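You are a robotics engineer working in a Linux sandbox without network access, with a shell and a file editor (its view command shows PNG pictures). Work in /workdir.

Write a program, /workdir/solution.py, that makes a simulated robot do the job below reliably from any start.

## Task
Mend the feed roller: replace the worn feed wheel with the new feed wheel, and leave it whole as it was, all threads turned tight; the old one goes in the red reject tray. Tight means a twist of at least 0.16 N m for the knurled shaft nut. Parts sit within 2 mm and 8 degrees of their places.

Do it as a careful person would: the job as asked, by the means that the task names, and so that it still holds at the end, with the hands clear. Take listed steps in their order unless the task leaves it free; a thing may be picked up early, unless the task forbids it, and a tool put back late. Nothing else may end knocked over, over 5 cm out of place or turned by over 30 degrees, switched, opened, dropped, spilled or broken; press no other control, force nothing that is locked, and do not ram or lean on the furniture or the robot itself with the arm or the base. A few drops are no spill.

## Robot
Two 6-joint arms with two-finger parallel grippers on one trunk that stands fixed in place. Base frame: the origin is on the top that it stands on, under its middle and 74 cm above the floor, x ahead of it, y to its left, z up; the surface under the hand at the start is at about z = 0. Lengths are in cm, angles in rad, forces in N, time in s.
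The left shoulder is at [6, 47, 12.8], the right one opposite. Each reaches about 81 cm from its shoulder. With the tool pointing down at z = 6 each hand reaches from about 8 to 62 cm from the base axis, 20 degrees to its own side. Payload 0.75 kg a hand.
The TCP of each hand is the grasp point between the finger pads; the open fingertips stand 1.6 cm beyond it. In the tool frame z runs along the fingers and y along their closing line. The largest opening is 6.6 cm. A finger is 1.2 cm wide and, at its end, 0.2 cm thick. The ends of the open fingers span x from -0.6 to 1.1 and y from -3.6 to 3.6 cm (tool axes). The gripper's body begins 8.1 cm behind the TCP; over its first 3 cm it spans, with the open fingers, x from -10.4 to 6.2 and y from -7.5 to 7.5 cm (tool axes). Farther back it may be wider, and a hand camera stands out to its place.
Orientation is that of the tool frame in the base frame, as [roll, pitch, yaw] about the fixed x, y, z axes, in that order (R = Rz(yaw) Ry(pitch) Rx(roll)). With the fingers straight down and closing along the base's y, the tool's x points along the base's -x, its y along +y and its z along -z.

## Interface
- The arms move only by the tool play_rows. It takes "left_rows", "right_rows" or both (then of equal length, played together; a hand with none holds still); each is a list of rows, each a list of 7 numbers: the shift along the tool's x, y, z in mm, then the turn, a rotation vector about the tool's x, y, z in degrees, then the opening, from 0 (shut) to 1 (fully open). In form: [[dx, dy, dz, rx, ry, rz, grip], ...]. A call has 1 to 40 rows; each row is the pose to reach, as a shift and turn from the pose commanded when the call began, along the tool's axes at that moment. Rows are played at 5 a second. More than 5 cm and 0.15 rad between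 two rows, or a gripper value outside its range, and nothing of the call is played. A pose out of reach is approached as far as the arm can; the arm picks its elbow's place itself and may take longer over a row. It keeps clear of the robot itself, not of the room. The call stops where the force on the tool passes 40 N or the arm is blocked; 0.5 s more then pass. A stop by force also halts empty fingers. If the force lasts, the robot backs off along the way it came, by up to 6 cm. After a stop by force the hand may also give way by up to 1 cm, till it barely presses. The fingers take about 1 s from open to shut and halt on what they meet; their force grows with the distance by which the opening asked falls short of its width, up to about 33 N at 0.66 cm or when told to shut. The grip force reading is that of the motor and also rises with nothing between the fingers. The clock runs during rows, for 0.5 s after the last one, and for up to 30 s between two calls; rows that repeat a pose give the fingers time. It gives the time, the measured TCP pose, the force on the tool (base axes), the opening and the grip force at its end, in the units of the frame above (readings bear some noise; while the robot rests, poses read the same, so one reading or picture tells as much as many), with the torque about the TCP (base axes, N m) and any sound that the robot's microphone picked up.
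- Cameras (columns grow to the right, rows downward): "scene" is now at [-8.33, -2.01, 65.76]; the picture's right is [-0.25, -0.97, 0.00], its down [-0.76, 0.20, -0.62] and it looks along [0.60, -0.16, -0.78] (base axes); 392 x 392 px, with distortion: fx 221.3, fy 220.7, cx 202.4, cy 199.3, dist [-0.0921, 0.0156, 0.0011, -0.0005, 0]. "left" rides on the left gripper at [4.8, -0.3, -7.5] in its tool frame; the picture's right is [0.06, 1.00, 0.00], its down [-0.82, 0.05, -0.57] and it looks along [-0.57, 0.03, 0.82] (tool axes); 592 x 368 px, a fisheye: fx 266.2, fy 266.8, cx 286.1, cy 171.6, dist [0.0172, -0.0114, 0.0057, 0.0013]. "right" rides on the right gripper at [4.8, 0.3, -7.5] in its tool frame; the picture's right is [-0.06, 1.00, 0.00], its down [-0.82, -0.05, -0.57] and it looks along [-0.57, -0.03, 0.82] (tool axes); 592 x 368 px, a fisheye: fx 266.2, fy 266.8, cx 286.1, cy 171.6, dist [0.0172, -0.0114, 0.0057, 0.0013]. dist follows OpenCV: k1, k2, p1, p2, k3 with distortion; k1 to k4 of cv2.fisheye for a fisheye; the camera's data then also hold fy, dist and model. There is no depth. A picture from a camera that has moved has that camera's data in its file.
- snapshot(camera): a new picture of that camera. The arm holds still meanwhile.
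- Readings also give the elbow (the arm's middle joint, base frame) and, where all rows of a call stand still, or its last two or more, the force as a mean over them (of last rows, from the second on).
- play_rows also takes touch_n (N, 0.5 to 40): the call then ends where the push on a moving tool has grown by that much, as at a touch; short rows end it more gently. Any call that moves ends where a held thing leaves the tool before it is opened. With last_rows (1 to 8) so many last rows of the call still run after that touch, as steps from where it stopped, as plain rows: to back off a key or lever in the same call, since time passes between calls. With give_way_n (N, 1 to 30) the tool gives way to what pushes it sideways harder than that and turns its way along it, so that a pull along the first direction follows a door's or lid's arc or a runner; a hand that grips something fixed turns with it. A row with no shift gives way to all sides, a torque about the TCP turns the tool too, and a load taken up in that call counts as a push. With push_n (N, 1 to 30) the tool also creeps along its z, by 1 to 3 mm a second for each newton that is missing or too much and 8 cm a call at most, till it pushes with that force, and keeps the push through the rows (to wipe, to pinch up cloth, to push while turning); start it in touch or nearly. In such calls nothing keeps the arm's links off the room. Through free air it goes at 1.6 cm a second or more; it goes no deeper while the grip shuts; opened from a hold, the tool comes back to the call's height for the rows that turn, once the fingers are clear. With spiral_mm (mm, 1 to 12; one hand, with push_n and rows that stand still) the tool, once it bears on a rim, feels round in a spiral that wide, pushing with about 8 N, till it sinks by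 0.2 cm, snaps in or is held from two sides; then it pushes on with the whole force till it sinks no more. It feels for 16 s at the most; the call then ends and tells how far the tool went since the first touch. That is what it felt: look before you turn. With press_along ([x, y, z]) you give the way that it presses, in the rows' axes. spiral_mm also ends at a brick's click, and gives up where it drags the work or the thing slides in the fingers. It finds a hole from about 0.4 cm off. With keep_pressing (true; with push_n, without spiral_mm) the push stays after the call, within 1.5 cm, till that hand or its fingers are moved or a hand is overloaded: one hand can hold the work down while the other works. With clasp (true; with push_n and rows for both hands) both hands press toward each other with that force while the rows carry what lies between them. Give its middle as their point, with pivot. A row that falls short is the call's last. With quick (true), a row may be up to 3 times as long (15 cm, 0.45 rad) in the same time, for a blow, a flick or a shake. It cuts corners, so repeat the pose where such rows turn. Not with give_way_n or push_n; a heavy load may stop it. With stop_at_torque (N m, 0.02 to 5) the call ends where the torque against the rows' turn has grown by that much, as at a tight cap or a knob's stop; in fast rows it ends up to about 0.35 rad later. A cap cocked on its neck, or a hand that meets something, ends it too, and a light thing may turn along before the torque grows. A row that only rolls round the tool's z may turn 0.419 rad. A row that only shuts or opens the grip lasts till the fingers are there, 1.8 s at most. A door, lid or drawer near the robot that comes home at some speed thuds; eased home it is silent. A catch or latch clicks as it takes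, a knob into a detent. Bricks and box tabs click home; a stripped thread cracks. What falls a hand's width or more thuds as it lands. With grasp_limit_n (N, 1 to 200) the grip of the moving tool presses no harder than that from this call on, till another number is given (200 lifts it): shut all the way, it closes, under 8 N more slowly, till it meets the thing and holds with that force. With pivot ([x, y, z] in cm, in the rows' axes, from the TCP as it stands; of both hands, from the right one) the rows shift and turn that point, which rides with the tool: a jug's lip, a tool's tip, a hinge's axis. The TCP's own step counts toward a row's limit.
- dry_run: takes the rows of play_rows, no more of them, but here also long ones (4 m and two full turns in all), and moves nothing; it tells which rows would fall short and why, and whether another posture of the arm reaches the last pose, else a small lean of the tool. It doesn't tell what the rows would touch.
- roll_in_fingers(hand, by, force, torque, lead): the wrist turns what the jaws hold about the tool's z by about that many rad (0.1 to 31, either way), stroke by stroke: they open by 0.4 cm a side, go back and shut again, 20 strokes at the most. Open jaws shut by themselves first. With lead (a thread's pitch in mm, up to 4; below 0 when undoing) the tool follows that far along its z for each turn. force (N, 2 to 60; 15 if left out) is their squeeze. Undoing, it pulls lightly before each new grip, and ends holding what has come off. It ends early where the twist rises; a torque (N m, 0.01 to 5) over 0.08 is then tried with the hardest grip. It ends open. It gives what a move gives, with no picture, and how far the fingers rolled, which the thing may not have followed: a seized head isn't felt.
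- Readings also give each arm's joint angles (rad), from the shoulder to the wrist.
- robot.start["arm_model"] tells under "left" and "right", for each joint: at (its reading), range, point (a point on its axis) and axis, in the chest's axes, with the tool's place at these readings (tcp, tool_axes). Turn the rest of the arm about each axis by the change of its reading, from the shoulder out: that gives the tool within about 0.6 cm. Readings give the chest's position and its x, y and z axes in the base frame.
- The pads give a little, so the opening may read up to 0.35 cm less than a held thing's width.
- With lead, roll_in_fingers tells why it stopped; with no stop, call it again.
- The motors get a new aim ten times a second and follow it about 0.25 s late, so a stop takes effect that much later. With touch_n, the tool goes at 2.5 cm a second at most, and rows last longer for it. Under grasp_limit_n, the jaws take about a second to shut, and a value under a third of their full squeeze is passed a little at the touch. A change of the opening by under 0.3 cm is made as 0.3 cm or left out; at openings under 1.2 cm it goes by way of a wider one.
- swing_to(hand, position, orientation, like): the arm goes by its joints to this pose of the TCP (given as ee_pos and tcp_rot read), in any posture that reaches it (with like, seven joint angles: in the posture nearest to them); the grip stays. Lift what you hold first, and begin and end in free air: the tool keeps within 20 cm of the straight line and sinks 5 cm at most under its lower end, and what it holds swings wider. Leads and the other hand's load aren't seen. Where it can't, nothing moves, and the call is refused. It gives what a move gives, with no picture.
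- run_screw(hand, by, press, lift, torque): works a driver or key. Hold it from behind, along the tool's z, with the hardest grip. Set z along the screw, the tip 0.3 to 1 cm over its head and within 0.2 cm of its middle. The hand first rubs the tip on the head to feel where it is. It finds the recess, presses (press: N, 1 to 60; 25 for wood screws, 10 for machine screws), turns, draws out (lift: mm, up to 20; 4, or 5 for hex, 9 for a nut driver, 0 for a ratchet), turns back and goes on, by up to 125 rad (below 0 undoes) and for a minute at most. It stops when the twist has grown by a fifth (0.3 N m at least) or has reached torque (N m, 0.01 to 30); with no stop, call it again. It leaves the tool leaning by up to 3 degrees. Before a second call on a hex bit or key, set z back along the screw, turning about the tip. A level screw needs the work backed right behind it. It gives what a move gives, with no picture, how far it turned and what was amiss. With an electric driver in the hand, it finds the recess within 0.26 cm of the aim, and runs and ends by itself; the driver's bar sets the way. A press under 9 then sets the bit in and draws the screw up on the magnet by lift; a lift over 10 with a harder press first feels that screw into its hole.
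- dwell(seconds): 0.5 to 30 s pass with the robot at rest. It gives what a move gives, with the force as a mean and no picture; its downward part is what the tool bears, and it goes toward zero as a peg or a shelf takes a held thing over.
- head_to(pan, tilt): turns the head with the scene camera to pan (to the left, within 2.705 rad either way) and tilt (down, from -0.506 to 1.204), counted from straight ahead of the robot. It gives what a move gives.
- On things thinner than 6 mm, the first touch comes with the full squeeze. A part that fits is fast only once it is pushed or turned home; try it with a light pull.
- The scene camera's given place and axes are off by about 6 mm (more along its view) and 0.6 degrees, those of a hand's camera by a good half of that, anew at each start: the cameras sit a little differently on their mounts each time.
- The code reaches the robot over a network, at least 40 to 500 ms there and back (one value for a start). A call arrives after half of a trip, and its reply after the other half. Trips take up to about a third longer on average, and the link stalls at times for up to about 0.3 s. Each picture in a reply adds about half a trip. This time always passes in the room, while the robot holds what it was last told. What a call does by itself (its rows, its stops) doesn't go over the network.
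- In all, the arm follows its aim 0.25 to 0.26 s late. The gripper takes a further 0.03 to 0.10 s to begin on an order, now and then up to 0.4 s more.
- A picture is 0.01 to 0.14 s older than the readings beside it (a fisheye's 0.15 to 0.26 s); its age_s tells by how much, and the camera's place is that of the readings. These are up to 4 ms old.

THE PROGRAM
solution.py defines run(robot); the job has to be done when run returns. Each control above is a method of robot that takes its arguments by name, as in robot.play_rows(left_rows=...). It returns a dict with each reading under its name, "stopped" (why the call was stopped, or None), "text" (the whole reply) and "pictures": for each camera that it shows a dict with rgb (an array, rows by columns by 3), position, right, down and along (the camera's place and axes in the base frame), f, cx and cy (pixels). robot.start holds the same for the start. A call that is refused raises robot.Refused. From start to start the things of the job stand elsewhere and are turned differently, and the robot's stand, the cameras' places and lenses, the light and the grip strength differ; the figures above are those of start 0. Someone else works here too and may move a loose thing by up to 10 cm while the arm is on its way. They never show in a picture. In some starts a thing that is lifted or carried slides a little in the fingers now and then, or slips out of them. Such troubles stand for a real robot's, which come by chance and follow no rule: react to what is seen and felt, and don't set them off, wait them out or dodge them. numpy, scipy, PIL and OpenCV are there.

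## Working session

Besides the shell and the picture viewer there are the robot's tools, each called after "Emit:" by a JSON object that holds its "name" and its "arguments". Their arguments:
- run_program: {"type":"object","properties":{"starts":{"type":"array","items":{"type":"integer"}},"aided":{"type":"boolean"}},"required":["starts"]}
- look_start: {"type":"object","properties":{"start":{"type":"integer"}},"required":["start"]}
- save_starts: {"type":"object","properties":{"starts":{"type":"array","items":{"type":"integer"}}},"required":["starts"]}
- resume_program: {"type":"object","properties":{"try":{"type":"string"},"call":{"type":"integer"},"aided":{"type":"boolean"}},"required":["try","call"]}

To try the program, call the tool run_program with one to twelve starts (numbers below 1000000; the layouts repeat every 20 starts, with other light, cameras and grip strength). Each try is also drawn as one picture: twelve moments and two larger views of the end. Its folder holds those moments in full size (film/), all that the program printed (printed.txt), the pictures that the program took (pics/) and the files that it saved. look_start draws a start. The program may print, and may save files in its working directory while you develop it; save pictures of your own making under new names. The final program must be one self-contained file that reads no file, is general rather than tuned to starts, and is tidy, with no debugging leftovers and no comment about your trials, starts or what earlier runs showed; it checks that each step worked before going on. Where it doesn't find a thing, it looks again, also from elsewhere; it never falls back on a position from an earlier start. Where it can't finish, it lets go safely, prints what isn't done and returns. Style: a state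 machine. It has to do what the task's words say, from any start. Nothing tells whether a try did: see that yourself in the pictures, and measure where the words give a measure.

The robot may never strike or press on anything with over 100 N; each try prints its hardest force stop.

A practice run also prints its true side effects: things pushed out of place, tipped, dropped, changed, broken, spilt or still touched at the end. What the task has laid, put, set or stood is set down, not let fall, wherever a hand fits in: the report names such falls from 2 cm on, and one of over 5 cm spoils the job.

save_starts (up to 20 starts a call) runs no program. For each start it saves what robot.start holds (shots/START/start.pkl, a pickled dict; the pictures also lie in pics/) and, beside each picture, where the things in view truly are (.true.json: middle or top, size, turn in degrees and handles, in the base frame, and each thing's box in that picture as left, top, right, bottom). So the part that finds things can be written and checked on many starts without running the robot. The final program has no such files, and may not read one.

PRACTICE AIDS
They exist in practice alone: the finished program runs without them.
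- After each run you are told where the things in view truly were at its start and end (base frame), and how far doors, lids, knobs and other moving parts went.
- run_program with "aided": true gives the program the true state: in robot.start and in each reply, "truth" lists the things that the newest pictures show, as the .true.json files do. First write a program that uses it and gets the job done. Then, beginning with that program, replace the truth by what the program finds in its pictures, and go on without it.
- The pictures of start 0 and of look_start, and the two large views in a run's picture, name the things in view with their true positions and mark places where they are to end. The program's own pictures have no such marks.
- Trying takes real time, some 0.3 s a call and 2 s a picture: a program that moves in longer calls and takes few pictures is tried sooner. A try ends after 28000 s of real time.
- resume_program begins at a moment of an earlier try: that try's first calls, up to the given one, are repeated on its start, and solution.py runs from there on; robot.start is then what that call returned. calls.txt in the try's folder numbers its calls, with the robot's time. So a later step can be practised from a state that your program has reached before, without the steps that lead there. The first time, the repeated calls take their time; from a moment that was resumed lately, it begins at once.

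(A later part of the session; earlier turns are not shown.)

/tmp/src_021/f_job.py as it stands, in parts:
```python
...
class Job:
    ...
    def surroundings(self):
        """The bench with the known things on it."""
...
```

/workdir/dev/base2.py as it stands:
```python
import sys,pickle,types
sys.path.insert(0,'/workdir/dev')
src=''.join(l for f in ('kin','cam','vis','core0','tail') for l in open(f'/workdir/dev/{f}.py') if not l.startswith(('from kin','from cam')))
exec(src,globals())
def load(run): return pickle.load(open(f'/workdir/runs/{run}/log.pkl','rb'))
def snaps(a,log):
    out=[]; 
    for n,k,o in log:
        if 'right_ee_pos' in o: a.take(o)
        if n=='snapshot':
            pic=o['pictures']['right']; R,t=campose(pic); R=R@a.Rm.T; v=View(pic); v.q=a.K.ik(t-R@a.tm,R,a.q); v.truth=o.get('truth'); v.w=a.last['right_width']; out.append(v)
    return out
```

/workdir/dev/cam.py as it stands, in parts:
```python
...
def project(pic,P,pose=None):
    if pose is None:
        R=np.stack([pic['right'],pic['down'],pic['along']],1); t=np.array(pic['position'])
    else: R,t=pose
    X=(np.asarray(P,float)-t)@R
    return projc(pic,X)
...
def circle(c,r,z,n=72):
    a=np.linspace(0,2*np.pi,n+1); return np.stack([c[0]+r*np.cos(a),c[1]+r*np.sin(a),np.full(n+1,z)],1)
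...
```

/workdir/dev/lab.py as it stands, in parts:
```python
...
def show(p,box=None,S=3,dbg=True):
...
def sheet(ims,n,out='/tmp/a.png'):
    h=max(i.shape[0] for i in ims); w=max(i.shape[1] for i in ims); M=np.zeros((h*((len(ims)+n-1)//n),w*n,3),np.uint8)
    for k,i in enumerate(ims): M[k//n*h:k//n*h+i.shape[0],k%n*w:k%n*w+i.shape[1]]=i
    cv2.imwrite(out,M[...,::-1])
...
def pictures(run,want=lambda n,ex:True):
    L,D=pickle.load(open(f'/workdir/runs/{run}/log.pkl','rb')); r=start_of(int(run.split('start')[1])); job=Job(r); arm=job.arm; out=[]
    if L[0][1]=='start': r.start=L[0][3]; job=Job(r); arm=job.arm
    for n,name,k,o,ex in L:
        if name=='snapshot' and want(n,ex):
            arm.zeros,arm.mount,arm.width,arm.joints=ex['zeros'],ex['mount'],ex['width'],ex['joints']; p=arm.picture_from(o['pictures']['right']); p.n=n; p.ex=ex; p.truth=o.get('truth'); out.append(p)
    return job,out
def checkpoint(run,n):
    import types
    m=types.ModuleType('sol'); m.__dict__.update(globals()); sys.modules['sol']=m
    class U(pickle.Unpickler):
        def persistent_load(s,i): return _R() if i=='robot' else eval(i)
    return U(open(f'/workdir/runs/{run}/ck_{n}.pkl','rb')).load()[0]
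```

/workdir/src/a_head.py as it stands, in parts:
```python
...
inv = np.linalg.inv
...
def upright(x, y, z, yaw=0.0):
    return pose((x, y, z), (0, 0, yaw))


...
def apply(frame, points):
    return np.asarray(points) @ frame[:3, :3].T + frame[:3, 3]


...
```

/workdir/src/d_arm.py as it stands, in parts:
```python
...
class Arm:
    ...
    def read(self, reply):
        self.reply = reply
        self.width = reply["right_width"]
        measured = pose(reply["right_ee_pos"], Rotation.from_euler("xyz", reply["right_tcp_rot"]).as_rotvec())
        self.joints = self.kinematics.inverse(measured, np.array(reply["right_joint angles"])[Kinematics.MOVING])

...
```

```bash
cd /workdir && sed -n 290,560p src/f_job.py
```

```text
            part.where = Where.LOST
            raise Setback(f"the hand met something over {part}")
        self.arm.settle(0.12)
        self.shut()
        self.begin_hold()
        self.move(self.kinematics.above(grasp, 3), stride=1.0)
        return State.CHOOSE

    def standing(self, tool, point):
        """A pose of the tool, shifted so that the held part stands on a point."""
        place = tool @ self.hold
        return shifted(tool, point + self.thing.kind.height_at(tilt_of(place)) * UP - place[:3, 3])

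    def hover_over(self, spots, floor, gap, tilt=0.0):
        """Brings the held part over the best of some spots, and gives the tool's pose that stands it there."""
        askew = {lean: abs(tilt_of(hand_pose(UP, 0, lean) @ self.hold) - tilt) for lean in LEANS}
        options = []
        for cost, spot_point in spots:
            point = np.r_[spot_point, floor]
            for turn in TURNS:
                for lean in LEANS:
                    tool = self.standing(hand_pose(point, self.kinematics.bearing(point) + turn, lean), point)
                    options.append((cost + 0.2 * abs(turn) + 5 * askew[lean], tool))
        tool = self.scene.roomiest(options, self.thing.kind.width + gap)
        point = np.r_[(tool @ self.hold)[:2, 3], floor]
        self.travel(self.kinematics.above(tool, APPROACH))
        self.measure_hold(self.look())
        return self.standing(tool, point)

    def set_down(self, tool, floor, gap):
        """Lowers the held part and lets go of it, unless it meets something too soon. Tells whether it did."""
        if self.move(self.kinematics.above(tool, 4), shifted(tool, 1.2 * UP), stride=1.2, touch_n=20.0):
            self.move(shifted(tool, -0.2 * UP), stride=0.3, touch_n=20.0)
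        if self.foot() > floor + 0.6:
            return False
        self.end_hold()
        self.arm.grip(self.arm.width + gap)
        self.move(self.kinematics.above(tool, 4), self.kinematics.above(tool, APPROACH), stride=1.5)
        self.thing.place = upright(*self.thing.place[:2, 3], floor + self.thing.kind.half, yaw_of(self.thing.place))
        self.scene.confirm(self.look(), self.thing)
        return True

    def park(self):
        """Sets the held part down on a free spot of the bench."""
        tool = self.hover_over(self.scene.parking_spots(), 0.0, GAP)
        if not self.set_down(tool, 0.0, GAP):
            self.scene.bench.block(tool)
            raise Setback(f"{self.thing} met something on its way down")
        return State.CHOOSE

    def turn_over(self):
        """Stands the held part on its edge, from where the next grip lays it on its other face. The sprocket
        cannot stand so: it is dragged over its edge, and swivels between loosened pads."""
        part, kind = self.thing, self.thing.kind
        tool = self.hover_over(self.scene.parking_spots(), 0.0, GAP, tilt=math.pi / 2)
        way = 2 * unit((tool @ self.hold)[:3, 2] * (1, 1, 0))
        self.move(shifted(tool, 2 * UP - way), shifted(tool, -0.2 * UP - way), stride=0.4)
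        if self.foot() > 0.6:
            self.scene.bench.block(tool)
            raise Setback(f"{part} met something on its way down")
        if kind is UPTURNED_SPROCKET:
            self.arm.grip(0, force=12.0)
            self.move(shifted(tool, -0.6 * UP - way), shifted(tool, -1.0 * UP + way), stride=0.25)
        self.end_hold()
        part.kind, part.place = RIGHTED[kind], part.place @ DOWN
        self.arm.grip(kind.width + GAP)
        self.move(self.kinematics.above(self.arm.aim, APPROACH), stride=1.5)
        return State.CHOOSE

    def discard(self):
        """Sets the worn wheel down in the tray."""
        tool = self.hover_over(self.scene.tray_spots(), TRAY_FLOOR, GAP / 2)
        if not self.scene.tray.lying or not self.set_down(tool, TRAY_FLOOR, GAP / 2):
            self.scene.tray.where = Where.LOST
            raise Setback("the tray is no longer where it was")
        return State.CHOOSE

    # ------------------------------------------------------------ states: at the shaft

    def lift_off(self):
        """Lifts the held part clear of the shaft, or else lets go of it."""
        if not self.move(shifted(self.arm.aim, (SHAFT_TOP + 1 - self.foot()) * UP), stride=0.5):
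            if self.foot() < SHAFT_TOP + 0.3:
                self.end_hold()
            raise Setback(f"{self.thing} did not come off the shaft")

    def take_off(self):
        """Takes the topmost part off the shaft."""
        part, kind = self.thing, self.thing.kind
        part.place = self.scene.on_shaft(part.place[2, 3])
        yaw = self.kinematics.bearing(part.place[:3, 3]) + 0.3 * self.favoured_turn() - rad(40)
        grasp = grasp_pose(kind, part.place, yaw)
        self.travel(shifted(grasp, max(2.5, SHAFT_TOP + TIP + 1.5 - grasp[2, 3]) * UP), kind.width + GAP)
        if not self.move(grasp, stride=0.8):
            part.where = Where.LOST
            raise Setback(f"the hand met something over {part}")
        self.arm.settle(0.08)
        self.shut()
        self.begin_hold()
        self.lift_off()
        return State.CHOOSE

    def lined_up(self, height, turn):
        """The held part's pose on the shaft's axis at which it fits, with the hand turned about so far."""
        place, period = self.scene.on_shaft(height), self.thing.kind.period
        wanted = self.kinematics.bearing(place[:3, 3]) + turn - yaw_of(self.carrying(place) @ DOWN)
        return place @ upright(0, 0, 0, period * round(wanted / period) if period else wanted)

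    def hover_over_shaft(self, turn):
        """Brings the held part over the shaft and measures both; gives its pose as it meets the shaft's end."""
        kind = self.thing.kind
        self.travel(self.carrying(self.lined_up(SHAFT_TOP + 1.5 + kind.half, turn)))
        picture = self.look()
        if not self.measure_hold(picture) or not self.held_well():
            raise Setback(f"{self.thing} is not held well")
        self.scene.sight_roller(picture.hiding([(picture.tool @ self.hold, kind.solids)]))
        place = self.lined_up(SHAFT_TOP + kind.half, turn)
        self.move(self.carrying(shifted(place, 0.5 * UP)), stride=0.4)
        return place

    def pass_step(self, place, level):
        """Lowers the held part past a step of the shaft; where it bears on it, it feels round for the way in."""
        def at(x=0.0, y=0.0, yaw=0.0):
            return self.carrying(shifted(place, (x, y, level - 0.55 - SHAFT_TOP)) @ upright(0, 0, 0, yaw))
        self.move(at(), stride=0.3)
        for radius, twist in ((0.35, rad(5)), (0.5, rad(9))):
            for rows in np.arange(1, 37).reshape(3, 12):
                if self.foot() < level - 0.27:
                    return True
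                widths = radius * np.sqrt(rows / 36)
                self.move(*map(at, widths * np.cos(0.9 * rows), widths * np.sin(0.9 * rows),
                               twist * np.sin(rows * math.pi / 2)))
        return self.foot() < level - 0.27

    def put_on(self):
        """Lowers the held part down the shaft onto its seat."""
        part, kind = self.thing, self.thing.kind
        place = self.hover_over_shaft(0.3 * self.favoured_turn() - rad(25))
        if all(self.pass_step(place, level) for level in STEPS if level > part.seat):
            self.move(self.carrying(shifted(place, (part.seat - 0.25 - place[2, 3]) * UP)), stride=0.35)
        if self.foot() > part.seat - kind.half + 0.6:
            self.lift_off()
            raise Setback(f"{part} did not go down the shaft")
        self.end_hold()
        self.arm.grip(kind.width + GAP)
        self.move(self.kinematics.overhead(self.arm.aim), stride=1.2)
        self.examine_shaft(part)
        return State.CHOOSE

    # ------------------------------------------------------------ states: the nut

    def grip_nut(self, turn):
        """Takes hold of the nut on the shaft anew, on the wrist's axis and with the hand turned so far."""
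        arm, place = self.arm, self.scene.on_shaft(self.thing.place[2, 3])
        grasp = grasp_pose(NUT, place, self.kinematics.bearing(place[:3, 3]) + turn) @ pose((PAD, 0, 0))
        if arm.anchored and arm.opening == 0 and apart(arm.tool, grasp) < 1:
            arm.grip(NUT.width + GAP)
            arm.roll(-turn - arm.goal[5], rate=0.4)
        else:
            self.travel(shifted(grasp, 2.5 * UP), NUT.width + GAP)
        self.move(grasp, stride=0.6)
        arm.settle(0.1)
        self.shut()

    def turn_nut(self, angle, **options):
        """Turns the gripped nut, clockwise for a positive angle, and tells whether it turned all the way."""
        before = self.arm.joints[5]
        done = self.arm.roll(angle, **options)
        height = self.thing.place[2, 3] - PITCH * (self.arm.joints[5] - before) / (2 * math.pi)
        self.thing.place, self.thing.where = self.scene.on_shaft(min(height, NUT_FREE)), Where.HANGING
        return done

    def follows_pull(self):
        """Pulls lightly at the held nut, and tells whether it comes along."""
        before = self.arm.tool
        for lift, least in ((0.6, 0.1), (0.5, 0.4)):
            self.move(shifted(self.arm.aim, lift * UP), stride=0.2)
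            if self.arm.tool[2, 3] - before[2, 3] < least:
                self.move(before, stride=0.4)
                return False
        return True

    def unscrew(self):
        """Undoes the nut stroke by stroke, till it follows a light pull."""
        self.scene.tight = False
        for _ in range(12):
            self.grip_nut(-STROKE / 2)
            self.turn_nut(-STROKE, rate=0.3)
            if self.thing.place[2, 3] > NUT_FREE - 0.12:
                self.begin_hold()
                if self.follows_pull():
                    self.lift_off()
                    return State.CHOOSE
                self.thing.where, self.hold = Where.HANGING, None
        self.thing.where = Where.LOST
        raise Setback("the nut did not come off")

    def screw_on(self):
        """Sets the nut on the shaft's end, and turns it till its thread has caught."""
        pressed = shifted(self.hover_over_shaft(STROKE / 2), -0.3 * UP)
        self.arm.settle(0.07)
        self.move(self.carrying(pressed), stride=0.2)
        self.move(*[self.carrying(pressed @ upright(0, 0, 0, -turn)) for turn in np.linspace(0, STROKE, 41)[1:]],
                  turn=0.13)
        if self.follows_pull():
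            self.thing.kind = UPTURNED_NUT if self.misses > 0 else NUT      # its two faces look alike
            raise Setback("the nut's thread did not catch")
        self.end_hold(Where.HANGING)
        self.thing.place = self.scene.on_shaft(NUT_FREE - PITCH * STROKE / (2 * math.pi))
        return State.RUN_DOWN

    def run_down(self):
        """Turns the nut down stroke by stroke, till the twist rises at its seat."""
        nut, binds = self.thing, 0
        while nut.place[2, 3] > nut.seat - 0.4 and binds < 2:
            self.grip_nut(STROKE / 2)
            if not self.turn_nut(STROKE, rate=0.2 if nut.place[2, 3] > nut.seat + 0.2 else 0.13, stop_at_torque=0.12):
                if nut.place[2, 3] < nut.seat + 0.25:
                    return State.TIGHTEN
                binds += 1
        nut.where = Where.LOST
        raise Setback("the nut did not run down")

    def tighten(self):
        """Turns the nut on in small steps till it is tight, and sees that it sits at its height."""
        if self.arm.joints[5] > 2.0:
            self.grip_nut(0.0)
        twists = [0.0]
        while twists[-1] < TIGHT and len(twists) < 17:
            self.turn_nut(0.05, rate=0.025)
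            twists.append(self.arm.twist())
        if twists[-1] < TIGHT and min(twists[-3:]) < 0.75 * TIGHT:
            return State.RUN_DOWN
        self.scene.tight, self.thing.where = True, Where.LOST
        self.examine_shaft(self.thing)
        return State.CHOOSE

    # ------------------------------------------------------------ states: the end

    def inspect(self):
        """Makes sure that the worn wheel still lies in the tray."""
        worn = self.scene.worn
        self.examine(worn, worn.place)
        return State.WITHDRAW if worn.where is Where.TRAY and self.scene.tray.lying else State.CHOOSE

    def give_up(self):
        """Sets down what the hand holds: on a free spot, or else on what is beneath it."""
        if self.hold is not None:
            with contextlib.suppress(Setback):
                self.park()
        if self.hold is not None:
            self.move(shifted(self.arm.aim, -self.foot() * UP), stride=0.5, touch_n=15.0)
            self.end_hold()
        return State.WITHDRAW

    def withdraw(self):
        self.travel(self.home, FULL_OPENING)
        return State.DONE


def run(robot):
    Job(robot).run()
```

```bash
cd /workdir && sed -n 10,56p src/d_arm.py; cat dev/z_dev.py dev/x_drop.py dev/lab.py dev/lg.py
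```

```text
MOUNT = pose((4.785, 0.31, -7.42), (-0.4695, -0.4975, 1.5755))

# A finger's straight edges as its camera sees them, from the pad's plane: two ends and the outer side.
FINGER_EDGES = np.array([[(-0.13, 0, TIP), (-1.5, 0.38, -2), (0, -1, 0)],
                         [(-0.13, 0, TIP), (0.82, 0, TIP), (0, -1, 0)],
                         [(0.82, 0.27, TIP), (1.35, 1.36, -1), (1, 0, 1)]])


def hand_pose(point, yaw, lean=0.0):
    """The tool's pose with the TCP at a point, the camera behind it and the fingers leaning ahead."""
    return upright(*point, yaw) @ pose(turn=(0, -lean, 0)) @ DOWN


def grasp_pose(kind, place, yaw, lean=0.0):
    """The tool's pose with the pads on either side of a part, and the fingertips clear of what it stands on."""
    spare = kind.height_at(tilt_of(place)) - kind.tips - 0.6 * abs(math.sin(lean))
    return hand_pose(place[:3, 3], yaw, lean) @ pose((-PAD, 0, min(spare, 0.8) / math.cos(lean) - TIP))


def finger_edges(width):
    points, tangents, sides = [], [], []
    for mirror in np.array([(1, 1, 1), (1, -1, 1)]):
        for (first, last, side), shares in zip(FINGER_EDGES, ((0.08, 1, 12), (0.2, 0.8, 5), (0.08, 1, 10))):
            for share in np.linspace(*shares):
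                points.append((first + share * (last - first) + (0, width / 2, 0)) * mirror)
                tangents.append((last - first) * mirror)
                sides.append(side * mirror)
    points = np.array(points)

    def edges(eye):
        normals = unit(np.cross(tangents, points - eye))
        return points, normals * np.sign((normals * sides).sum(1))[:, None], np.full(len(points), "dark")
    return edges


def hide_fingers(picture, mount, width):
    inner, outer = FINGER_EDGES[0], FINGER_EDGES[2]
    line = np.vstack([inner[0] + np.linspace(2.4, 0, 12)[:, None] * (inner[1] - inner[0]),
                      outer[0] + np.linspace(0, 1.6, 8)[:, None] * (outer[1] - outer[0]),
                      [(2.6, 3.5, -3.6), (2.6, 6.5, -3.6), (-3, 9, -7)]]) + (0, width / 2, 0)
    mask = np.zeros(picture.hidden.shape, np.uint8)
    for mirror in (1, -1):
        cv2.fillPoly(mask, [np.int32(picture.project(apply(inv(mount), line * (1, mirror, 1))))], 1)
    picture.hidden = np.float32(cv2.dilate(mask, np.ones((7, 7))))


def hand_points(width):


# ================= development harness (not part of the final program)
import pickle as _pk, sys as _s, types as _t, time as _time, traceback as _tb
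np.set_printoptions(precision=2, suppress=True, linewidth=200)
_J = {}
def _say(*a):
    if 'out' in _J: print(_J['n'], *a, file=_J['out'], flush=True)
def _truth(kind, near):
    T = _J.get('truth') or []; job = _J['job']
    key = {'nut': 'shaft nut', 'worn feed wheel': 'worn'}.get(kind.name.replace('upturned ', ''), kind.name.replace('upturned ', ''))
    c = [t for t in T if key in t['name'] and 'centre' in t and (kind is WORN_WHEEL or 'worn' not in t['name'])]
    if not c or 'base' not in _J: return ''
    rel = inv(job.scene.roller) @ near
    t = min(c, key=lambda t: norm(np.array(t['centre']) - _J['base'] - rel[:3, 3]))
    return f"err {rel[:3,3] - (np.array(t['centre']) - _J['base'])} yawerr {math.degrees(wrap(yaw_of(rel) - rad(t['yaw'] + 90), kind.period)) if kind.period else 0:.1f} ttilt {t['tilt']}"
def _rel(W):
    rel = inv(_J['job'].scene.roller) @ W
    return f"{rel[:3,3]} yaw {math.degrees(yaw_of(rel)):.1f} tilt {math.degrees(tilt_of(rel)):.1f}"
def _held():
    job = _J['job']; r = job.arm.reply; s = f"F {r['right_wrist_force']} Mz {r['right_moment'][2]} w {r['right_width']} {'STOP' if r['stopped'] else ''}"
    if job.hold is None: return s
    W = job.arm.tool @ job.hold
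    return f"part {_rel(W)} {s} {_truth(job.thing.kind, W)}"
def _after(cls, name, f):
    inner = getattr(cls, name)
    def g(self, *a, **k):
        o = inner(self, *a, **k)
        if 'out' in _J: f(self, o, *a, **k)
        return o
    setattr(cls, name, g)
_best_of = best_of
def best_of(p, fits):
    o = _best_of(p, fits); top = sorted(fits, key=lambda f: -f.count * f.support)[:2]
    if 'out' in _J: _say('  fits', [f'{f.kind.name} {f.support:.2f}/{f.count}/{f.share:.2f}/L{f.kind.likeness(p, f.pose):.2f}' for f in top], 'NONE' if o is None else _rel(p.camera @ o.pose) + ' ' + _truth(o.kind, p.camera @ o.pose))
    return o
_after(Calibration, 'add', lambda c, o, fit, joints=None: joints is not None and _say(f'  sight {fit.support:.2f} {fit.count}'))
_after(Scene, 'sight_roller', lambda s, o, *a: o or _say('  sight FAILED'))
_after(Job, 'measure_hold', lambda j, o, p: _say('  hold', o, j.hold[:3, 3], f'crooked {math.degrees(tilt_of(DOWN @ j.hold)):.1f}', _held()))
_after(Job, 'pass_step', lambda j, o, place, level: _say('  step', level, o, _held()))
_after(Job, 'follows_pull', lambda j, o: _say('  pull', o, _held()))
_after(Job, 'turn_nut', lambda j, o, angle, **k: abs(angle) > 1 and _say('  stroke', o, f'{j.thing.place[2,3]:.2f} j6 {j.arm.joints[5]:.2f}', _held(), _truth(NUT, j.thing.place)))
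_after(Arm, 'twist', lambda a, o: _say(f'  twist {o:.3f} j6 {a.joints[5]:.2f} w {a.width}'))
_after(Job, 'shut', lambda j, o: j.state.name in ('FETCH', 'TAKE_OFF') and _say('  shut', _held()))
def _room(s, o, options, width, taken=None):
    k = s.arm.kinematics; cost = [c for c, t in options if t is o][0]
    _say(f"  plan {o[:3,3]} turn {math.degrees(wrap(k.heading(o) - k.bearing(o[:3,3]))):.0f} lean {math.degrees(tilt_of(DOWN @ o)):.0f} cost {cost:.2f} room {s.surroundings(taken).gauge()(k.sweep(o, width)):.2f}")
_after(Scene, 'roomiest', _room)
def _wrap_end():
    inner = Job.end_hold
    def g(self, *a): _say('  end_hold', _held()); return inner(self, *a)
    Job.end_hold = g
    take = Scene.take_in
    def h(self, p):
        v = {t: t.kind.absence(p, inv(p.camera) @ t.place) for t in self.things if t.lying}
        for t, a in v.items():
            if a > 0.5 * t.kind.gone: _say('  absence', t, f'{a:.2f}', _truth(t.kind, t.place))
        take(self, p)
    Scene.take_in = h
_wrap_end()
class _Rec:
    def __init__(s, robot): s._r = robot; s.start = robot.start; s.Refused = robot.Refused
    def __getattr__(s, name):
        def f(**k):
            o = getattr(s._r, name)(**k); _J['n'] += 1
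            if 'truth' in o: _J['truth'] = o['truth']
            job = _J.get('job'); ex = {}
            if job is not None: ex = dict(state=job.state.name, part=job.thing and job.thing.kind.name, hold=job.hold, zeros=job.arm.zeros.copy(), mount=job.arm.mount, roller=job.scene.roller, goal=job.arm.goal.copy(), command=job.arm.command.copy(), width=job.arm.width, joints=job.arm.joints.copy(), things=[(t.kind.name, t.where.name, t.place, t.seat) for t in job.scene.things])
            if o.get('stopped'): _say('  STOP', o['stopped'][:110])
            for x in o:
                if 'sound' in x or 'heard' in x: _say('  SOUND', o[x])
            _J['log'].append((_J['n'], name, k, {x: y for x, y in o.items() if x != 'text' or o.get('stopped')}, ex)); return o
        return f
class _Pick(_pk.Pickler):
    def persistent_id(s, o):
        if isinstance(o, Kind): return [k for k, v in globals().items() if v is o][0]
        if isinstance(o, _Rec): return 'robot'
        if isinstance(o, (State, Where)): return f'{type(o).__name__}.{o.name}'
class _Unpick(_pk.Unpickler):
    def persistent_load(s, i): return _J['rec'] if i == 'robot' else eval(i)
def run(robot):
    rec = _Rec(robot); _J.clear(); _J.update(n=0, log=[], rec=rec, truth=robot.start.get('truth'), out=open('dev.txt', 'w')); t0 = _time.time(); notes = []
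    if RESUME:
        job, _J['n'], b = _Unpick(open(f'/workdir/runs/{RESUME[0]}/ck_{RESUME[1]}.pkl', 'rb')).load()
        if b is not None: _J['base'] = b
    else:
        job = Job(rec); _J['log'].append((0, 'start', {}, robot.start, {}))
    _J['job'] = job; inner = Job.step
    def step(self):
        if 'base' not in _J:
            for t in _J.get('truth') or []:
                if 'shaft nut' in t['name'] and 'centre' in t: _J['base'] = np.r_[t['centre'][:2], 0]
        if self.state.name == 'CHOOSE' or self.state.name in ('RUN_DOWN', 'TIGHTEN'):
            with open(f"ck_{_J['n']}.pkl", 'wb') as f: _Pick(f).dump((self, _J['n'], _J.get('base')))
        if self.state.name != 'CHOOSE': _say(f"== {self.state.name} {self.thing or ''} t={self.arm.reply['time']} real={_time.time() - t0:.0f}")
        if self.state.name == 'SURVEY': _say('  cal', self.scene.calibration.values.round(3).tolist())
        if STOP and STOP(self): return State.DONE
        last, self.trouble, state = self.trouble, None, self.state
        o = inner(self)
        if self.trouble: _say('!! SETBACK', self.trouble); notes.append(f"{_J['n']}:{state.name}:{self.trouble}")
        self.trouble = self.trouble or last
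        return o
    Job.step = step
    try:
        (EXPERIMENT or Job.run)(job)
    except Exception:
        print(_tb.format_exc()[-700:])
    finally:
        Job.step = inner
        print(f"calls {_J['n']} t={job.arm.reply['time']} real={_time.time() - t0:.0f}", *([] if EXPERIMENT else notes), sep='\n  ')
        _pk.dump((_J['log'], None), open('log.pkl', 'wb')); cv2.imwrite('bench.png', np.uint8(255 - 9 * job.scene.bench.heights)); _J.pop('out').close()
RESUME = None; STOP = None; EXPERIMENT = None
_m = _t.ModuleType('sol'); _m.__dict__.update(globals()); _s.modules['sol'] = _m
for _v in list(globals().values()):
    if isinstance(_v, type) and _v.__module__ == __name__: _v.__module__ = 'sol'
def EXPERIMENT(job):
    s0=job.arm.robot.start; seed=int(abs(s0['right_ee_pos'][0]*1e3+s0['right_wrist_force'][0]*1e2+s0['pictures']['right']['f']*1e3))
    rng=np.random.default_rng(seed+SEED); kind=KINDS[seed%len(KINDS)]
    def truth(part):
        key={'nut':'shaft nut','worn feed wheel':'worn'}.get(kind.name,kind.name)
        c=[t for t in _J['truth'] if key in t['name'] and 'centre' in t and (kind is WORN_WHEEL or 'worn' not in t['name'])]
        c=[t for t in c if not any(o is not part and o.place is not None and o.kind is kind and norm(np.array(t['centre'])-_J['base']-(inv(job.scene.roller)@o.place)[:3,3])<0.8 for o in job.scene.things)]
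        return [((np.array(t['centre'])-_J['base']).round(1).tolist(),t['tilt']) for t in c]
    while not (job.state in (State.PARK,State.DISCARD) and job.thing.kind is kind and job.hold is not None):
        job.state=job.step()
        if job.state is State.DONE: return
    part=job.thing; out=[]
    for k in range(DROPS):
        r,a=rng.uniform(*RADII),rng.uniform(0,2*math.pi); at=job.scene.roller[:3,3]+(r*math.cos(a),r*math.sin(a),CRUISE)
        job.visits.clear(); n0=_J['n']; _say('#### DROP',k,f'r {r:.1f} a {math.degrees(a):.0f}'); trail=[]; first=None
        try:
            job.travel(hand_pose(at,job.kinematics.bearing(at)-0.4)); job.end_hold(); job.arm.grip(job.arm.width+GAP)
        except Setback: pass
        job.state=State.CHOOSE
        while job.state is not State.DONE:
            if job.state is State.CHOOSE and job.hold is None and not any(t.where in (Where.LOST,Where.ASTRAY,Where.HANGING) for t in job.scene.things):
                job.thing=part; job.state=State.FETCH if part.lying else State.TAKE_OFF
            if job.hold is not None and job.thing is part and part.kind is kind and job.held_well() and job.state is not State.CHOOSE and job.state is not State.GIVE_UP: break
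            st=job.state; job.state=job.step()
            if st is not State.CHOOSE: trail.append(st.name[:2]+('' if job.thing is part else '*'))
            if st is State.SEARCH and first is None: first=(truth(part),part.where.name)
        print(f"{kind.name} {n0}+{_J['n']-n0} r{r:.1f}",first,' '.join(trail),'FAIL' if job.state is State.DONE else '')
        if job.state is State.DONE: return
    job.state=State.GIVE_UP; job.visits.clear()
    while job.state is not State.DONE: job.state=job.step()
SEED=0; DROPS=9; RADII=(0.5,6.0); KINDS=[NUT,SPROCKET,BEARING,WHEEL,SPACER,WORN_WHEEL]
import pickle,glob,sys,time
for f in sorted(glob.glob('/workdir/src/[a-y]_*.py')): exec(compile(open(f).read(),f,'exec'),globals())
np.set_printoptions(precision=3,suppress=True,linewidth=200)
OLD={}; OLD['__name__']='__main__'; exec(open('/workdir/dev/base2.py').read(),OLD)
def T4(R,t): T=np.eye(4); T[:3,:3]=R; T[:3,3]=t; return T
def oldviews(run,ck):
    a=OLD['resume'](None,'014_start0',250); V=OLD['snaps'](a,OLD['load'](run)); out=[]
    for v in V:
        p=Picture(v.pic); p.cam=T4(*a.cam(v.q)); tp,tR=a.pose(v.q); p.tool=T4(tR,tp); p.width=v.w; p.truth=v.truth; out.append(p)
    return a,out
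def show(p,box=None,S=3,dbg=True):
    img=(255*(p.rgb/255)**0.7).astype(np.uint8); img=cv2.resize(img,None,fx=S,fy=S,interpolation=cv2.INTER_CUBIC)
    P=lambda q: tuple(np.round(((q+0.5)*S-0.5)*16).astype(int))
    if dbg and hasattr(p,'debug'):
        for px,n,d,f,c in zip(*p.debug):
            cv2.circle(img,P(px),16,(0,255,0) if c else (255,0,255) if f else (255,0,0),-1,cv2.LINE_AA,4)
            if f and not c: cv2.line(img,P(px),P(px+d*n),(255,0,255),1,cv2.LINE_AA,4)
    cs,_=cv2.findContours(cv2.resize((p.hidden>0.5).astype(np.uint8),None,fx=S,fy=S),cv2.RETR_LIST,cv2.CHAIN_APPROX_NONE); cv2.drawContours(img,cs,-1,(0,200,255),1)
    if box is not None: img=img[int(box[1]*S):int(box[3]*S),int(box[0]*S):int(box[2]*S)]
    return img
def sheet(ims,n,out='/tmp/a.png'):
    h=max(i.shape[0] for i in ims); w=max(i.shape[1] for i in ims); M=np.zeros((h*((len(ims)+n-1)//n),w*n,3),np.uint8)
    for k,i in enumerate(ims): M[k//n*h:k//n*h+i.shape[0],k%n*w:k%n*w+i.shape[1]]=i
    cv2.imwrite(out,M[...,::-1])
def rectify(p,T,z,half=3,S=80):
    g=np.arange(-half,half,1/S)+0.5/S; P=np.stack([*np.meshgrid(g,g,indexing='ij'),np.full((len(g),len(g)),z)],-1)
    im=cv2.remap(p.rgb,p.project(apply(T,P)).astype('f'),None,cv2.INTER_CUBIC); return (255*(np.clip(im,0,255)/255)**0.7).astype(np.uint8)
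def dev(*a): pass
class _R: pass
def start_of(s):
    r=_R(); r.start=pickle.load(open(f'/workdir/shots/{s%20}/start.pkl','rb')); return r
def pictures(run,want=lambda n,ex:True):
    L,D=pickle.load(open(f'/workdir/runs/{run}/log.pkl','rb')); r=start_of(int(run.split('start')[1])); job=Job(r); arm=job.arm; out=[]
    if L[0][1]=='start': r.start=L[0][3]; job=Job(r); arm=job.arm
    for n,name,k,o,ex in L:
        if name=='snapshot' and want(n,ex):
            arm.zeros,arm.mount,arm.width,arm.joints=ex['zeros'],ex['mount'],ex['width'],ex['joints']; p=arm.picture_from(o['pictures']['right']); p.n=n; p.ex=ex; p.truth=o.get('truth'); out.append(p)
    return job,out
def checkpoint(run,n):
    import types
    m=types.ModuleType('sol'); m.__dict__.update(globals()); sys.modules['sol']=m
    class U(pickle.Unpickler):
        def persistent_load(s,i): return _R() if i=='robot' else eval(i)
    return U(open(f'/workdir/runs/{run}/ck_{n}.pkl','rb')).load()[0]
import sys,pickle
L,D=pickle.load(open(f'/workdir/runs/{sys.argv[1]}/log.pkl','rb')); a,b=int(sys.argv[2]),int(sys.argv[3]); key=sys.argv[4] if len(sys.argv)>4 else None
for n,name,k,o,ex in L:
    if a<=n<=b:
        tr=[(t['centre'],t['yaw'],t['tilt']) for t in o.get('truth',[]) if key and key in t['name'] and 'centre' in t]
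        print(n,name,len(k.get('right_rows',[])),{x:y for x,y in k.items() if x not in('right_rows','camera','seconds')},o.get('time'),o.get('right_ee_pos'),o.get('right_wrist_force'),o.get('right_moment'),o.get('right_width'),o.get('right_finger_force'),(o.get('stopped') or '')[:200],{x:y for x,y in o.items() if not x.startswith(('left','right','chest','head','time','text','truth','pictures','stopped'))} or '',tr or '')
```

```bash
cd /workdir && for s in 21 22 23 24 25 26 27 28 29 30; do echo "--- $s"; cat runs/037_start$s/printed.txt | cut -c1-260 | head -8; done; ls runs/037_start23
```

```text
--- 21
nut 86+42 r3.0 ([([-6.5, 4.8, 0.7], 180)], 'BENCH') SE FE PA FE 
nut 128+57 r1.4 ([([29.7, 1.6, 1.5], 90)], 'BENCH') SE FE SE FE SE FE SE FE SE FE SE FE SE FE SE FE SE GI WI FAIL
calls 185 t=421.4 real=406
--- 22
nut 85+40 r5.6 ([([-17.4, -47.6, 1.5], 90)], 'BENCH') SE FE SE FE SE FE SE FE SE FE SE FE SE FE SE FE SE GI WI FAIL
calls 125 t=255.2 real=286
--- 23
nut 88+32 r4.5 ([([-6.7, 1.8, 0.7], 180)], 'BENCH') SE FE PA FE 
nut 120+40 r4.5 ([([-23.1, -13.4, 0.7], 180)], 'BENCH') SE FE SE FE SE FE SE FE SE FE SE FE SE FE SE FE SE GI WI FAIL
calls 160 t=371.7 real=379
--- 24
spacer 150+88 r0.7 ([([36.7, 6.0, 1.4], 90)], 'LOST') SE SE FE SE SE FE SE SE SE SE SE GI WI FAIL
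calls 238 t=483.9 real=438
--- 25
nut 305+39 r5.1 ([([-9.2, -47.4, 1.5], 90)], 'BENCH') SE FE SE FE SE FE SE FE SE FE SE FE SE FE SE FE SE GI WI FAIL
calls 344 t=748.0 real=660
--- 26
nut 82+41 r2.3 ([([13.0, 3.1, 0.7], 180)], 'BENCH') SE FE SE FE SE FE SE FE SE FE SE FE SE FE SE FE SE GI WI FAIL
calls 123 t=262.1 real=271
--- 27
bearing 127+60 r2.2 ([([-5.8, 11.3, 0.6], 0)], 'BENCH') SE FE 
bearing 187+43 r4.2 ([([18.6, 5.8, 0.6], 0)], 'BENCH') SE FE SE FE SE FE SE FE SE FE SE FE SE FE SE FE SE GI WI FAIL
calls 230 t=420.4 real=412
--- 28
bearing 111+31 r4.8 ([([-1.3, 8.6, 0.6], 0)], 'BENCH') SE FE PA FE 
bearing 142+304 r5.3 ([([-22.4, -32.8, 1.6], 90)], 'ASTRAY') SE FE SE FE SE SE SE SE SE FE SE SE GI WI FAIL
calls 446 t=826.7 real=726
--- 29
nut 88+44 r4.1 ([([-6.7, 6.2, 0.7], 180)], 'BENCH') SE FE PA FE 
nut 132+47 r4.2 ([([6.2, 0.8, 0.7], 0)], 'BENCH') SE FE SE FE SE FE SE FE SE FE SE FE SE FE SE FE SE GI WI FAIL
calls 179 t=375.4 real=386
--- 30
spacer 144+96 r1.7 ([([-4.5, 13.9, 0.8], 180)], 'ASTRAY') SE SE* FE SE FE SE SE SE SE SE FE SE FE SE GI WI FAIL
calls 240 t=482.9 real=438
bench.png
calls.txt
ck_104.pkl
ck_120.pkl
ck_122.pkl
ck_135.pkl
ck_138.pkl
ck_141.pkl
ck_145.pkl
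ck_149.pkl
ck_153.pkl
ck_156.pkl
ck_159.pkl
ck_38.pkl
ck_41.pkl
ck_45.pkl
ck_88.pkl
ck_90.pkl
dev.txt
film
film.png
log.pkl
pics
printed.txt
solution.py
```

```bash
cd /workdir && awk '/#### DROP/{p=1} p' runs/037_start23/dev.txt | cut -c1-190 | grep -v sight | tail -60
```

```text
104 == PARK the nut t=234.0 real=236
104   plan [27.07 -8.48  1.95] turn -41 lean 42 cost 0.51 room 2.00
108   hold True [-0.04  0.01  1.55] crooked 41.7 part [-10.36   5.74   7.13] yaw 19.7 tilt 0.1 F [-1.0, 0.8, 1.3] Mz -0.11 w 2.82  err [ 0.04 -0.06  0.03] yawerr 0.0 ttilt 180
110   end_hold part [-10.16   5.97   0.76] yaw 19.8 tilt 0.6 F [-1.7, -0.7, 6.1] Mz -0.12 w 2.82  err [ 0.04 -0.03  0.06] yawerr 0.0 ttilt 180
114   fits ['nut 0.97/28/0.58/L1.00'] [-10.14   5.97   0.67] yaw 19.8 tilt 0.0 
114 == FETCH the nut t=254.2 real=257
114   plan [28.06 -7.77  1.97] turn 65 lean 0 cost 0.02 room 2.00
117   fits ['nut 0.89/40/0.89/L1.00'] [-10.25   5.98   0.64] yaw 19.8 tilt 0.0 
119   shut F [0.2, 1.0, 9.3] Mz -0.04 w 2.9 
120 #### DROP 1 r 4.5 a 194
121   end_hold part [-4.56 -1.24 22.18] yaw -79.5 tilt 0.4 F [1.2, 1.6, -0.9] Mz 0.0 w 2.9  err [ 0.14 -0.14 -0.02] yawerr 0.0 ttilt 179
122   SOUND thud
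122 == SEARCH the nut t=279.3 real=275
125   fits ['nut 0.28/14/0.28/L0.01', 'nut 0.10/5/0.10/L0.00'] NONE
125   plan [ 29.89 -19.6   15.  ] turn 0 lean 0 cost 1.20 room 2.00
128   fits ['nut 0.26/10/0.23/L0.00'] NONE
128   fits ['nut 0.70/23/0.62/L0.00', 'nut 0.57/23/0.48/L0.00'] NONE
128   plan [ 29.89 -19.6   23.5 ] turn 0 lean 0 cost 1.88 room 2.00
131   plan [ 50.25 -46.05  32.  ] turn 0 lean 0 cost 3.36 room 2.00
135   fits ['nut 0.65/22/0.65/L0.71'] [ 22.75 -29.48   0.67] yaw -0.6 tilt 0.0 err [ 45.85 -16.08  -0.03] yawerr 0.0 ttilt 180
135 == FETCH the nut t=301.7 real=294
135 !! SETBACK the hand has no room
135 == SEARCH the nut t=301.7 real=298
135   plan [ 50.99 -45.63  32.  ] turn 22 lean 0 cost 3.32 room 2.00
138   fits ['nut 0.65/22/0.65/L0.76'] [ 22.71 -29.3    0.68] yaw -0.6 tilt 0.0 err [ 45.81 -15.9   -0.02] yawerr 0.0 ttilt 180
138 == FETCH the nut t=309.5 real=303
138 !! SETBACK the hand has no room
138 == SEARCH the nut t=309.5 real=307
138   plan [ 50.67 -41.8   32.  ] turn -22 lean 0 cost 3.32 room 2.00
141   fits ['nut 0.65/22/0.65/L0.79'] [ 22.71 -30.08   0.68] yaw -0.6 tilt 0.0 err [ 45.81 -16.68  -0.02] yawerr 0.0 ttilt 180
141 == FETCH the nut t=317.9 real=314
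141 !! SETBACK the hand has no room
141 == SEARCH the nut t=317.9 real=316
141   plan [ 50.93 -46.11  32.  ] turn 22 lean 0 cost 3.69 room 2.00
145   fits ['nut 0.68/23/0.68/L0.77'] [ 22.73 -29.2    0.68] yaw -0.6 tilt 0.0 err [ 45.83 -15.8   -0.02] yawerr 0.0 ttilt 180
145 == FETCH the nut t=327.7 real=325
145 !! SETBACK the hand has no room
145 == SEARCH the nut t=327.7 real=328
145   plan [ 50.7  -41.71  32.  ] turn -22 lean 0 cost 3.69 room 2.00
149   fits ['nut 0.65/22/0.65/L0.75'] [ 22.68 -30.1    0.68] yaw -0.6 tilt 0.0 err [ 45.78 -16.7   -0.02] yawerr 0.0 ttilt 180
149 == FETCH the nut t=337.7 real=334
149 !! SETBACK the hand has no room
149 == SEARCH the nut t=337.7 real=340
149   plan [ 50.41 -44.31  32.  ] turn 0 lean 0 cost 3.06 room 2.00
153   fits ['nut 0.65/22/0.65/L0.71'] [ 22.76 -29.66   0.67] yaw -0.6 tilt 0.0 err [ 45.86 -16.26  -0.03] yawerr 0.0 ttilt 180
153 == FETCH the nut t=347.2 real=347
153 !! SETBACK the hand has no room
153 == SEARCH the nut t=347.2 real=354
153   plan [ 50.99 -45.76  32.  ] turn 22 lean 0 cost 3.32 room 2.00
156   fits ['nut 0.65/22/0.65/L0.80'] [ 22.68 -29.22   0.69] yaw -0.6 tilt 0.0 err [ 45.78 -15.82  -0.01] yawerr 0.0 ttilt 180
156 == FETCH the nut t=355.4 real=360
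156 !! SETBACK the hand has no room
156 == SEARCH the nut t=355.4 real=366
156   plan [ 50.65 -41.73  32.  ] turn -22 lean 0 cost 3.32 room 2.00
159   fits ['nut 0.65/22/0.65/L0.76'] [ 22.68 -30.11   0.68] yaw -0.6 tilt 0.0 err [ 45.78 -16.71  -0.02] yawerr 0.0 ttilt 180
159 == FETCH the nut t=364.2 real=372
159 !! SETBACK the hand has no room
159 == SEARCH the nut t=364.2 real=376
159 == GIVE_UP the nut t=364.2 real=376
159 == WITHDRAW the nut t=364.2 real=376
```

```bash
cd /workdir && ls runs/037_start23/pics | tail -22 && cat > /tmp/v1.py <<'E'
exec(open('/workdir/dev/lab.py').read())
job,P=pictures('037_start23',lambda n,ex:n in(131,135))
ims=[]
for p in P:
    im=show(p,S=2,dbg=False); W=p.ex['roller']@upright(22.75,-29.48,0.67); print(W[:3,3])
    px=p.project(apply(inv(p.camera),W[:3,3])); cv2.circle(im,tuple(np.int32(px*2)),30,(255,0,0),1); ims.append(im)
sheet(ims,1)
E
python /tmp/v1.py
```

```text
156_right.json
156_right.png
159_right.json
159_right.png
162_right.json
162_right.png
167_right.json
167_right.png
170_right.json
170_right.png
174_right.json
174_right.png
178_right.json
178_right.png
183_right.json
183_right.png
187_right.json
187_right.png
191_right.json
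191_right.png
194_right.json
194_right.png
[ 61.46  -43.017   0.67 ]
[ 61.46  -43.017   0.67 ]
```

View /tmp/a.png

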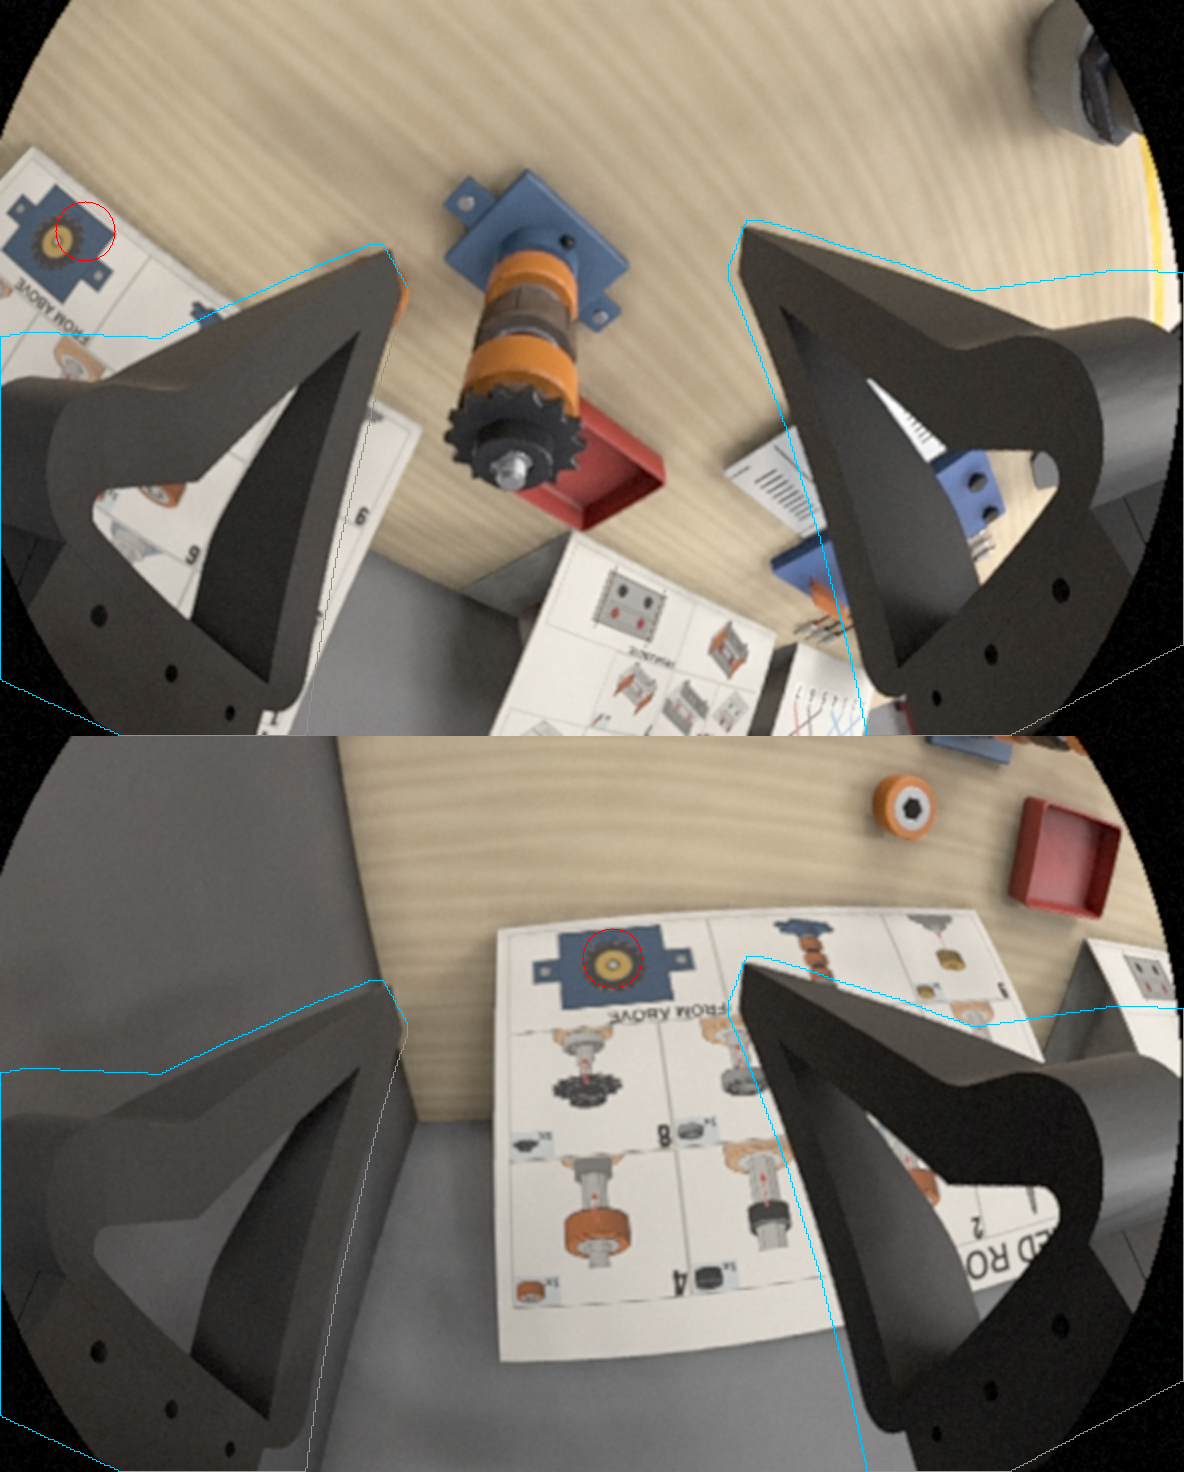

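```bash
cd /workdir && awk '/#### DROP/{p=1} p' runs/037_start30/dev.txt | cut -c1-170 | grep -v "sight\|plan" | head -48; cat > /tmp/v2.py <<'E'
exec(open('/workdir/dev/lab.py').read())
ims=[]
for run,n in(('037_start23',38),('037_start23',159),('037_start26',82),('037_start29',132),('037_start27',187),('037_start30',144)):
    import glob,re
    cks=sorted(int(re.findall(r'ck_(\d+)',f)[0]) for f in glob.glob(f'/workdir/runs/{run}/ck_*.pkl')); n=min(cks,key=lambda c:abs(c-n))
    job=checkpoint(run,n); h=job.scene.surroundings().heights
    im=cv2.applyColorMap(np.uint8(np.clip(h*9,0,255)),cv2.COLORMAP_JET)[::-1,::-1,::-1]; ims.append(cv2.resize(im,None,fx=2.5,fy=2.5,interpolation=cv2.INTER_NEAREST))
sheet(ims,3)
E
python /tmp/v2.py
```

```text
144 #### DROP 0 r 1.7 a 54
145   end_hold part [ 0.7   1.22 22.26] yaw 17.3 tilt 0.5 F [-6.0, -4.6, -4.6] Mz 0.0 w 2.88  err [0.1  0.02 0.06] yawerr 0.3 ttilt 1
146   SOUND thud
146 == SEARCH the spacer t=290.1 real=293
149   fits ['spacer 0.04/2/0.04/L0.00', 'spacer 0.03/1/0.03/L0.21'] NONE
152   absence the reject tray 0.28 err [-0.09 -0.12  0.01] yawerr 0.1 ttilt 0
152   fits ['spacer 0.18/6/0.11/L1.00', 'spacer 0.00/0/0.00/L0.19'] NONE
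152   fits ['spacer 0.57/8/0.33/L0.90', 'spacer 0.27/9/0.18/L0.90'] NONE
160   fits ['spacer 0.20/8/0.18/L0.71', 'spacer 0.16/6/0.11/L1.00'] NONE
160   fits ['spacer 0.77/17/0.68/L0.99', 'spacer 0.48/10/0.42/L0.92'] [ 2.1  -3.4   2.76] yaw 2.4 tilt 67.8 err [ 2.1  -3.4  -4.84] yawerr 2.4 ttilt 0
160 == SEARCH the reject tray t=307.9 real=312
164   fits ['reject tray 0.95/37/0.95/L1.00', 'reject tray 0.41/16/0.41/L0.55'] [10.92 13.93  1.49] yaw 0.2 tilt 0.0 err [-0.08 -0.07 -0.01] yawerr 0.2 ttilt 0
164 == FETCH the spacer t=313.7 real=316
164 !! SETBACK the hand has no room
164 == SEARCH the spacer t=313.7 real=317
168   fits ['spacer 0.15/6/0.11/L1.00', 'spacer 0.07/3/0.06/L0.98'] NONE
168   fits ['spacer 0.47/14/0.47/L0.87', 'spacer 0.32/12/0.32/L0.95'] [ 2.58 -4.66  2.77] yaw 8.8 tilt 53.1 err [ 2.58 -4.66 -4.83] yawerr 8.8 ttilt 0
168 == FETCH the spacer t=320.5 real=322
172   fits ['spacer 0.00/0/0.00/L1.00'] NONE
172 !! SETBACK the spacer does not lie as it did
172 == SEARCH the spacer t=327.5 real=330
175   fits [] NONE
175   fits [] NONE
179   STOP stopped in row 23 (right hand): the force on the tool passed its limit at 40 N (the readings are from after th
179 !! SETBACK the arm was stopped on its way
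179 == SEARCH the spacer t=348.0 real=343
186   fits ['spacer 0.15/5/0.10/L1.00', 'spacer 0.11/4/0.08/L1.00'] NONE
186   fits ['spacer 0.36/14/0.28/L0.96', 'spacer 0.46/6/0.35/L0.86'] NONE
190   absence the nut 0.56 err [-0.03  0.12 -0.02] yawerr 0.0 ttilt 0
194   absence the bearing 0.39 err [-0.08  0.07 -0.02] yawerr -0.3 ttilt 0
194   fits [] NONE
194   fits [] NONE
195   STOP stopped in row 13 (right hand): the force on the tool passed its limit at 40 N (the readings are from after th
195 !! SETBACK the arm was stopped on its way
195 == SEARCH the spacer t=392.9 real=374
198 !! SETBACK the arm was stopped on its way
198 == SEARCH the spacer t=397.1 real=376
202   STOP stopped in row 7 (right hand): the force on the tool passed its limit at 40 N (the readings are from after the
202 !! SETBACK the arm was stopped on its way
202 == SEARCH the spacer t=408.8 real=383
207   fits ['spacer 0.15/5/0.10/L0.20', 'spacer 0.09/4/0.07/L0.95'] NONE
207   fits ['spacer 0.47/7/0.47/L0.98', 'spacer 0.27/11/0.21/L0.99'] NONE
214   fits ['spacer 0.13/6/0.11/L0.92', 'spacer 0.13/4/0.09/L0.18'] NONE
214   fits ['spacer 0.41/16/0.33/L0.95', 'spacer 0.53/8/0.50/L1.00'] NONE
218   fits [] NONE
218   fits [] NONE
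222   fits ['spacer 0.36/9/0.16/L0.60', 'spacer 0.07/3/0.05/L0.86'] NONE
222   fits ['spacer 0.52/12/0.44/L0.92', 'spacer 0.46/13/0.27/L0.85'] NONE
```

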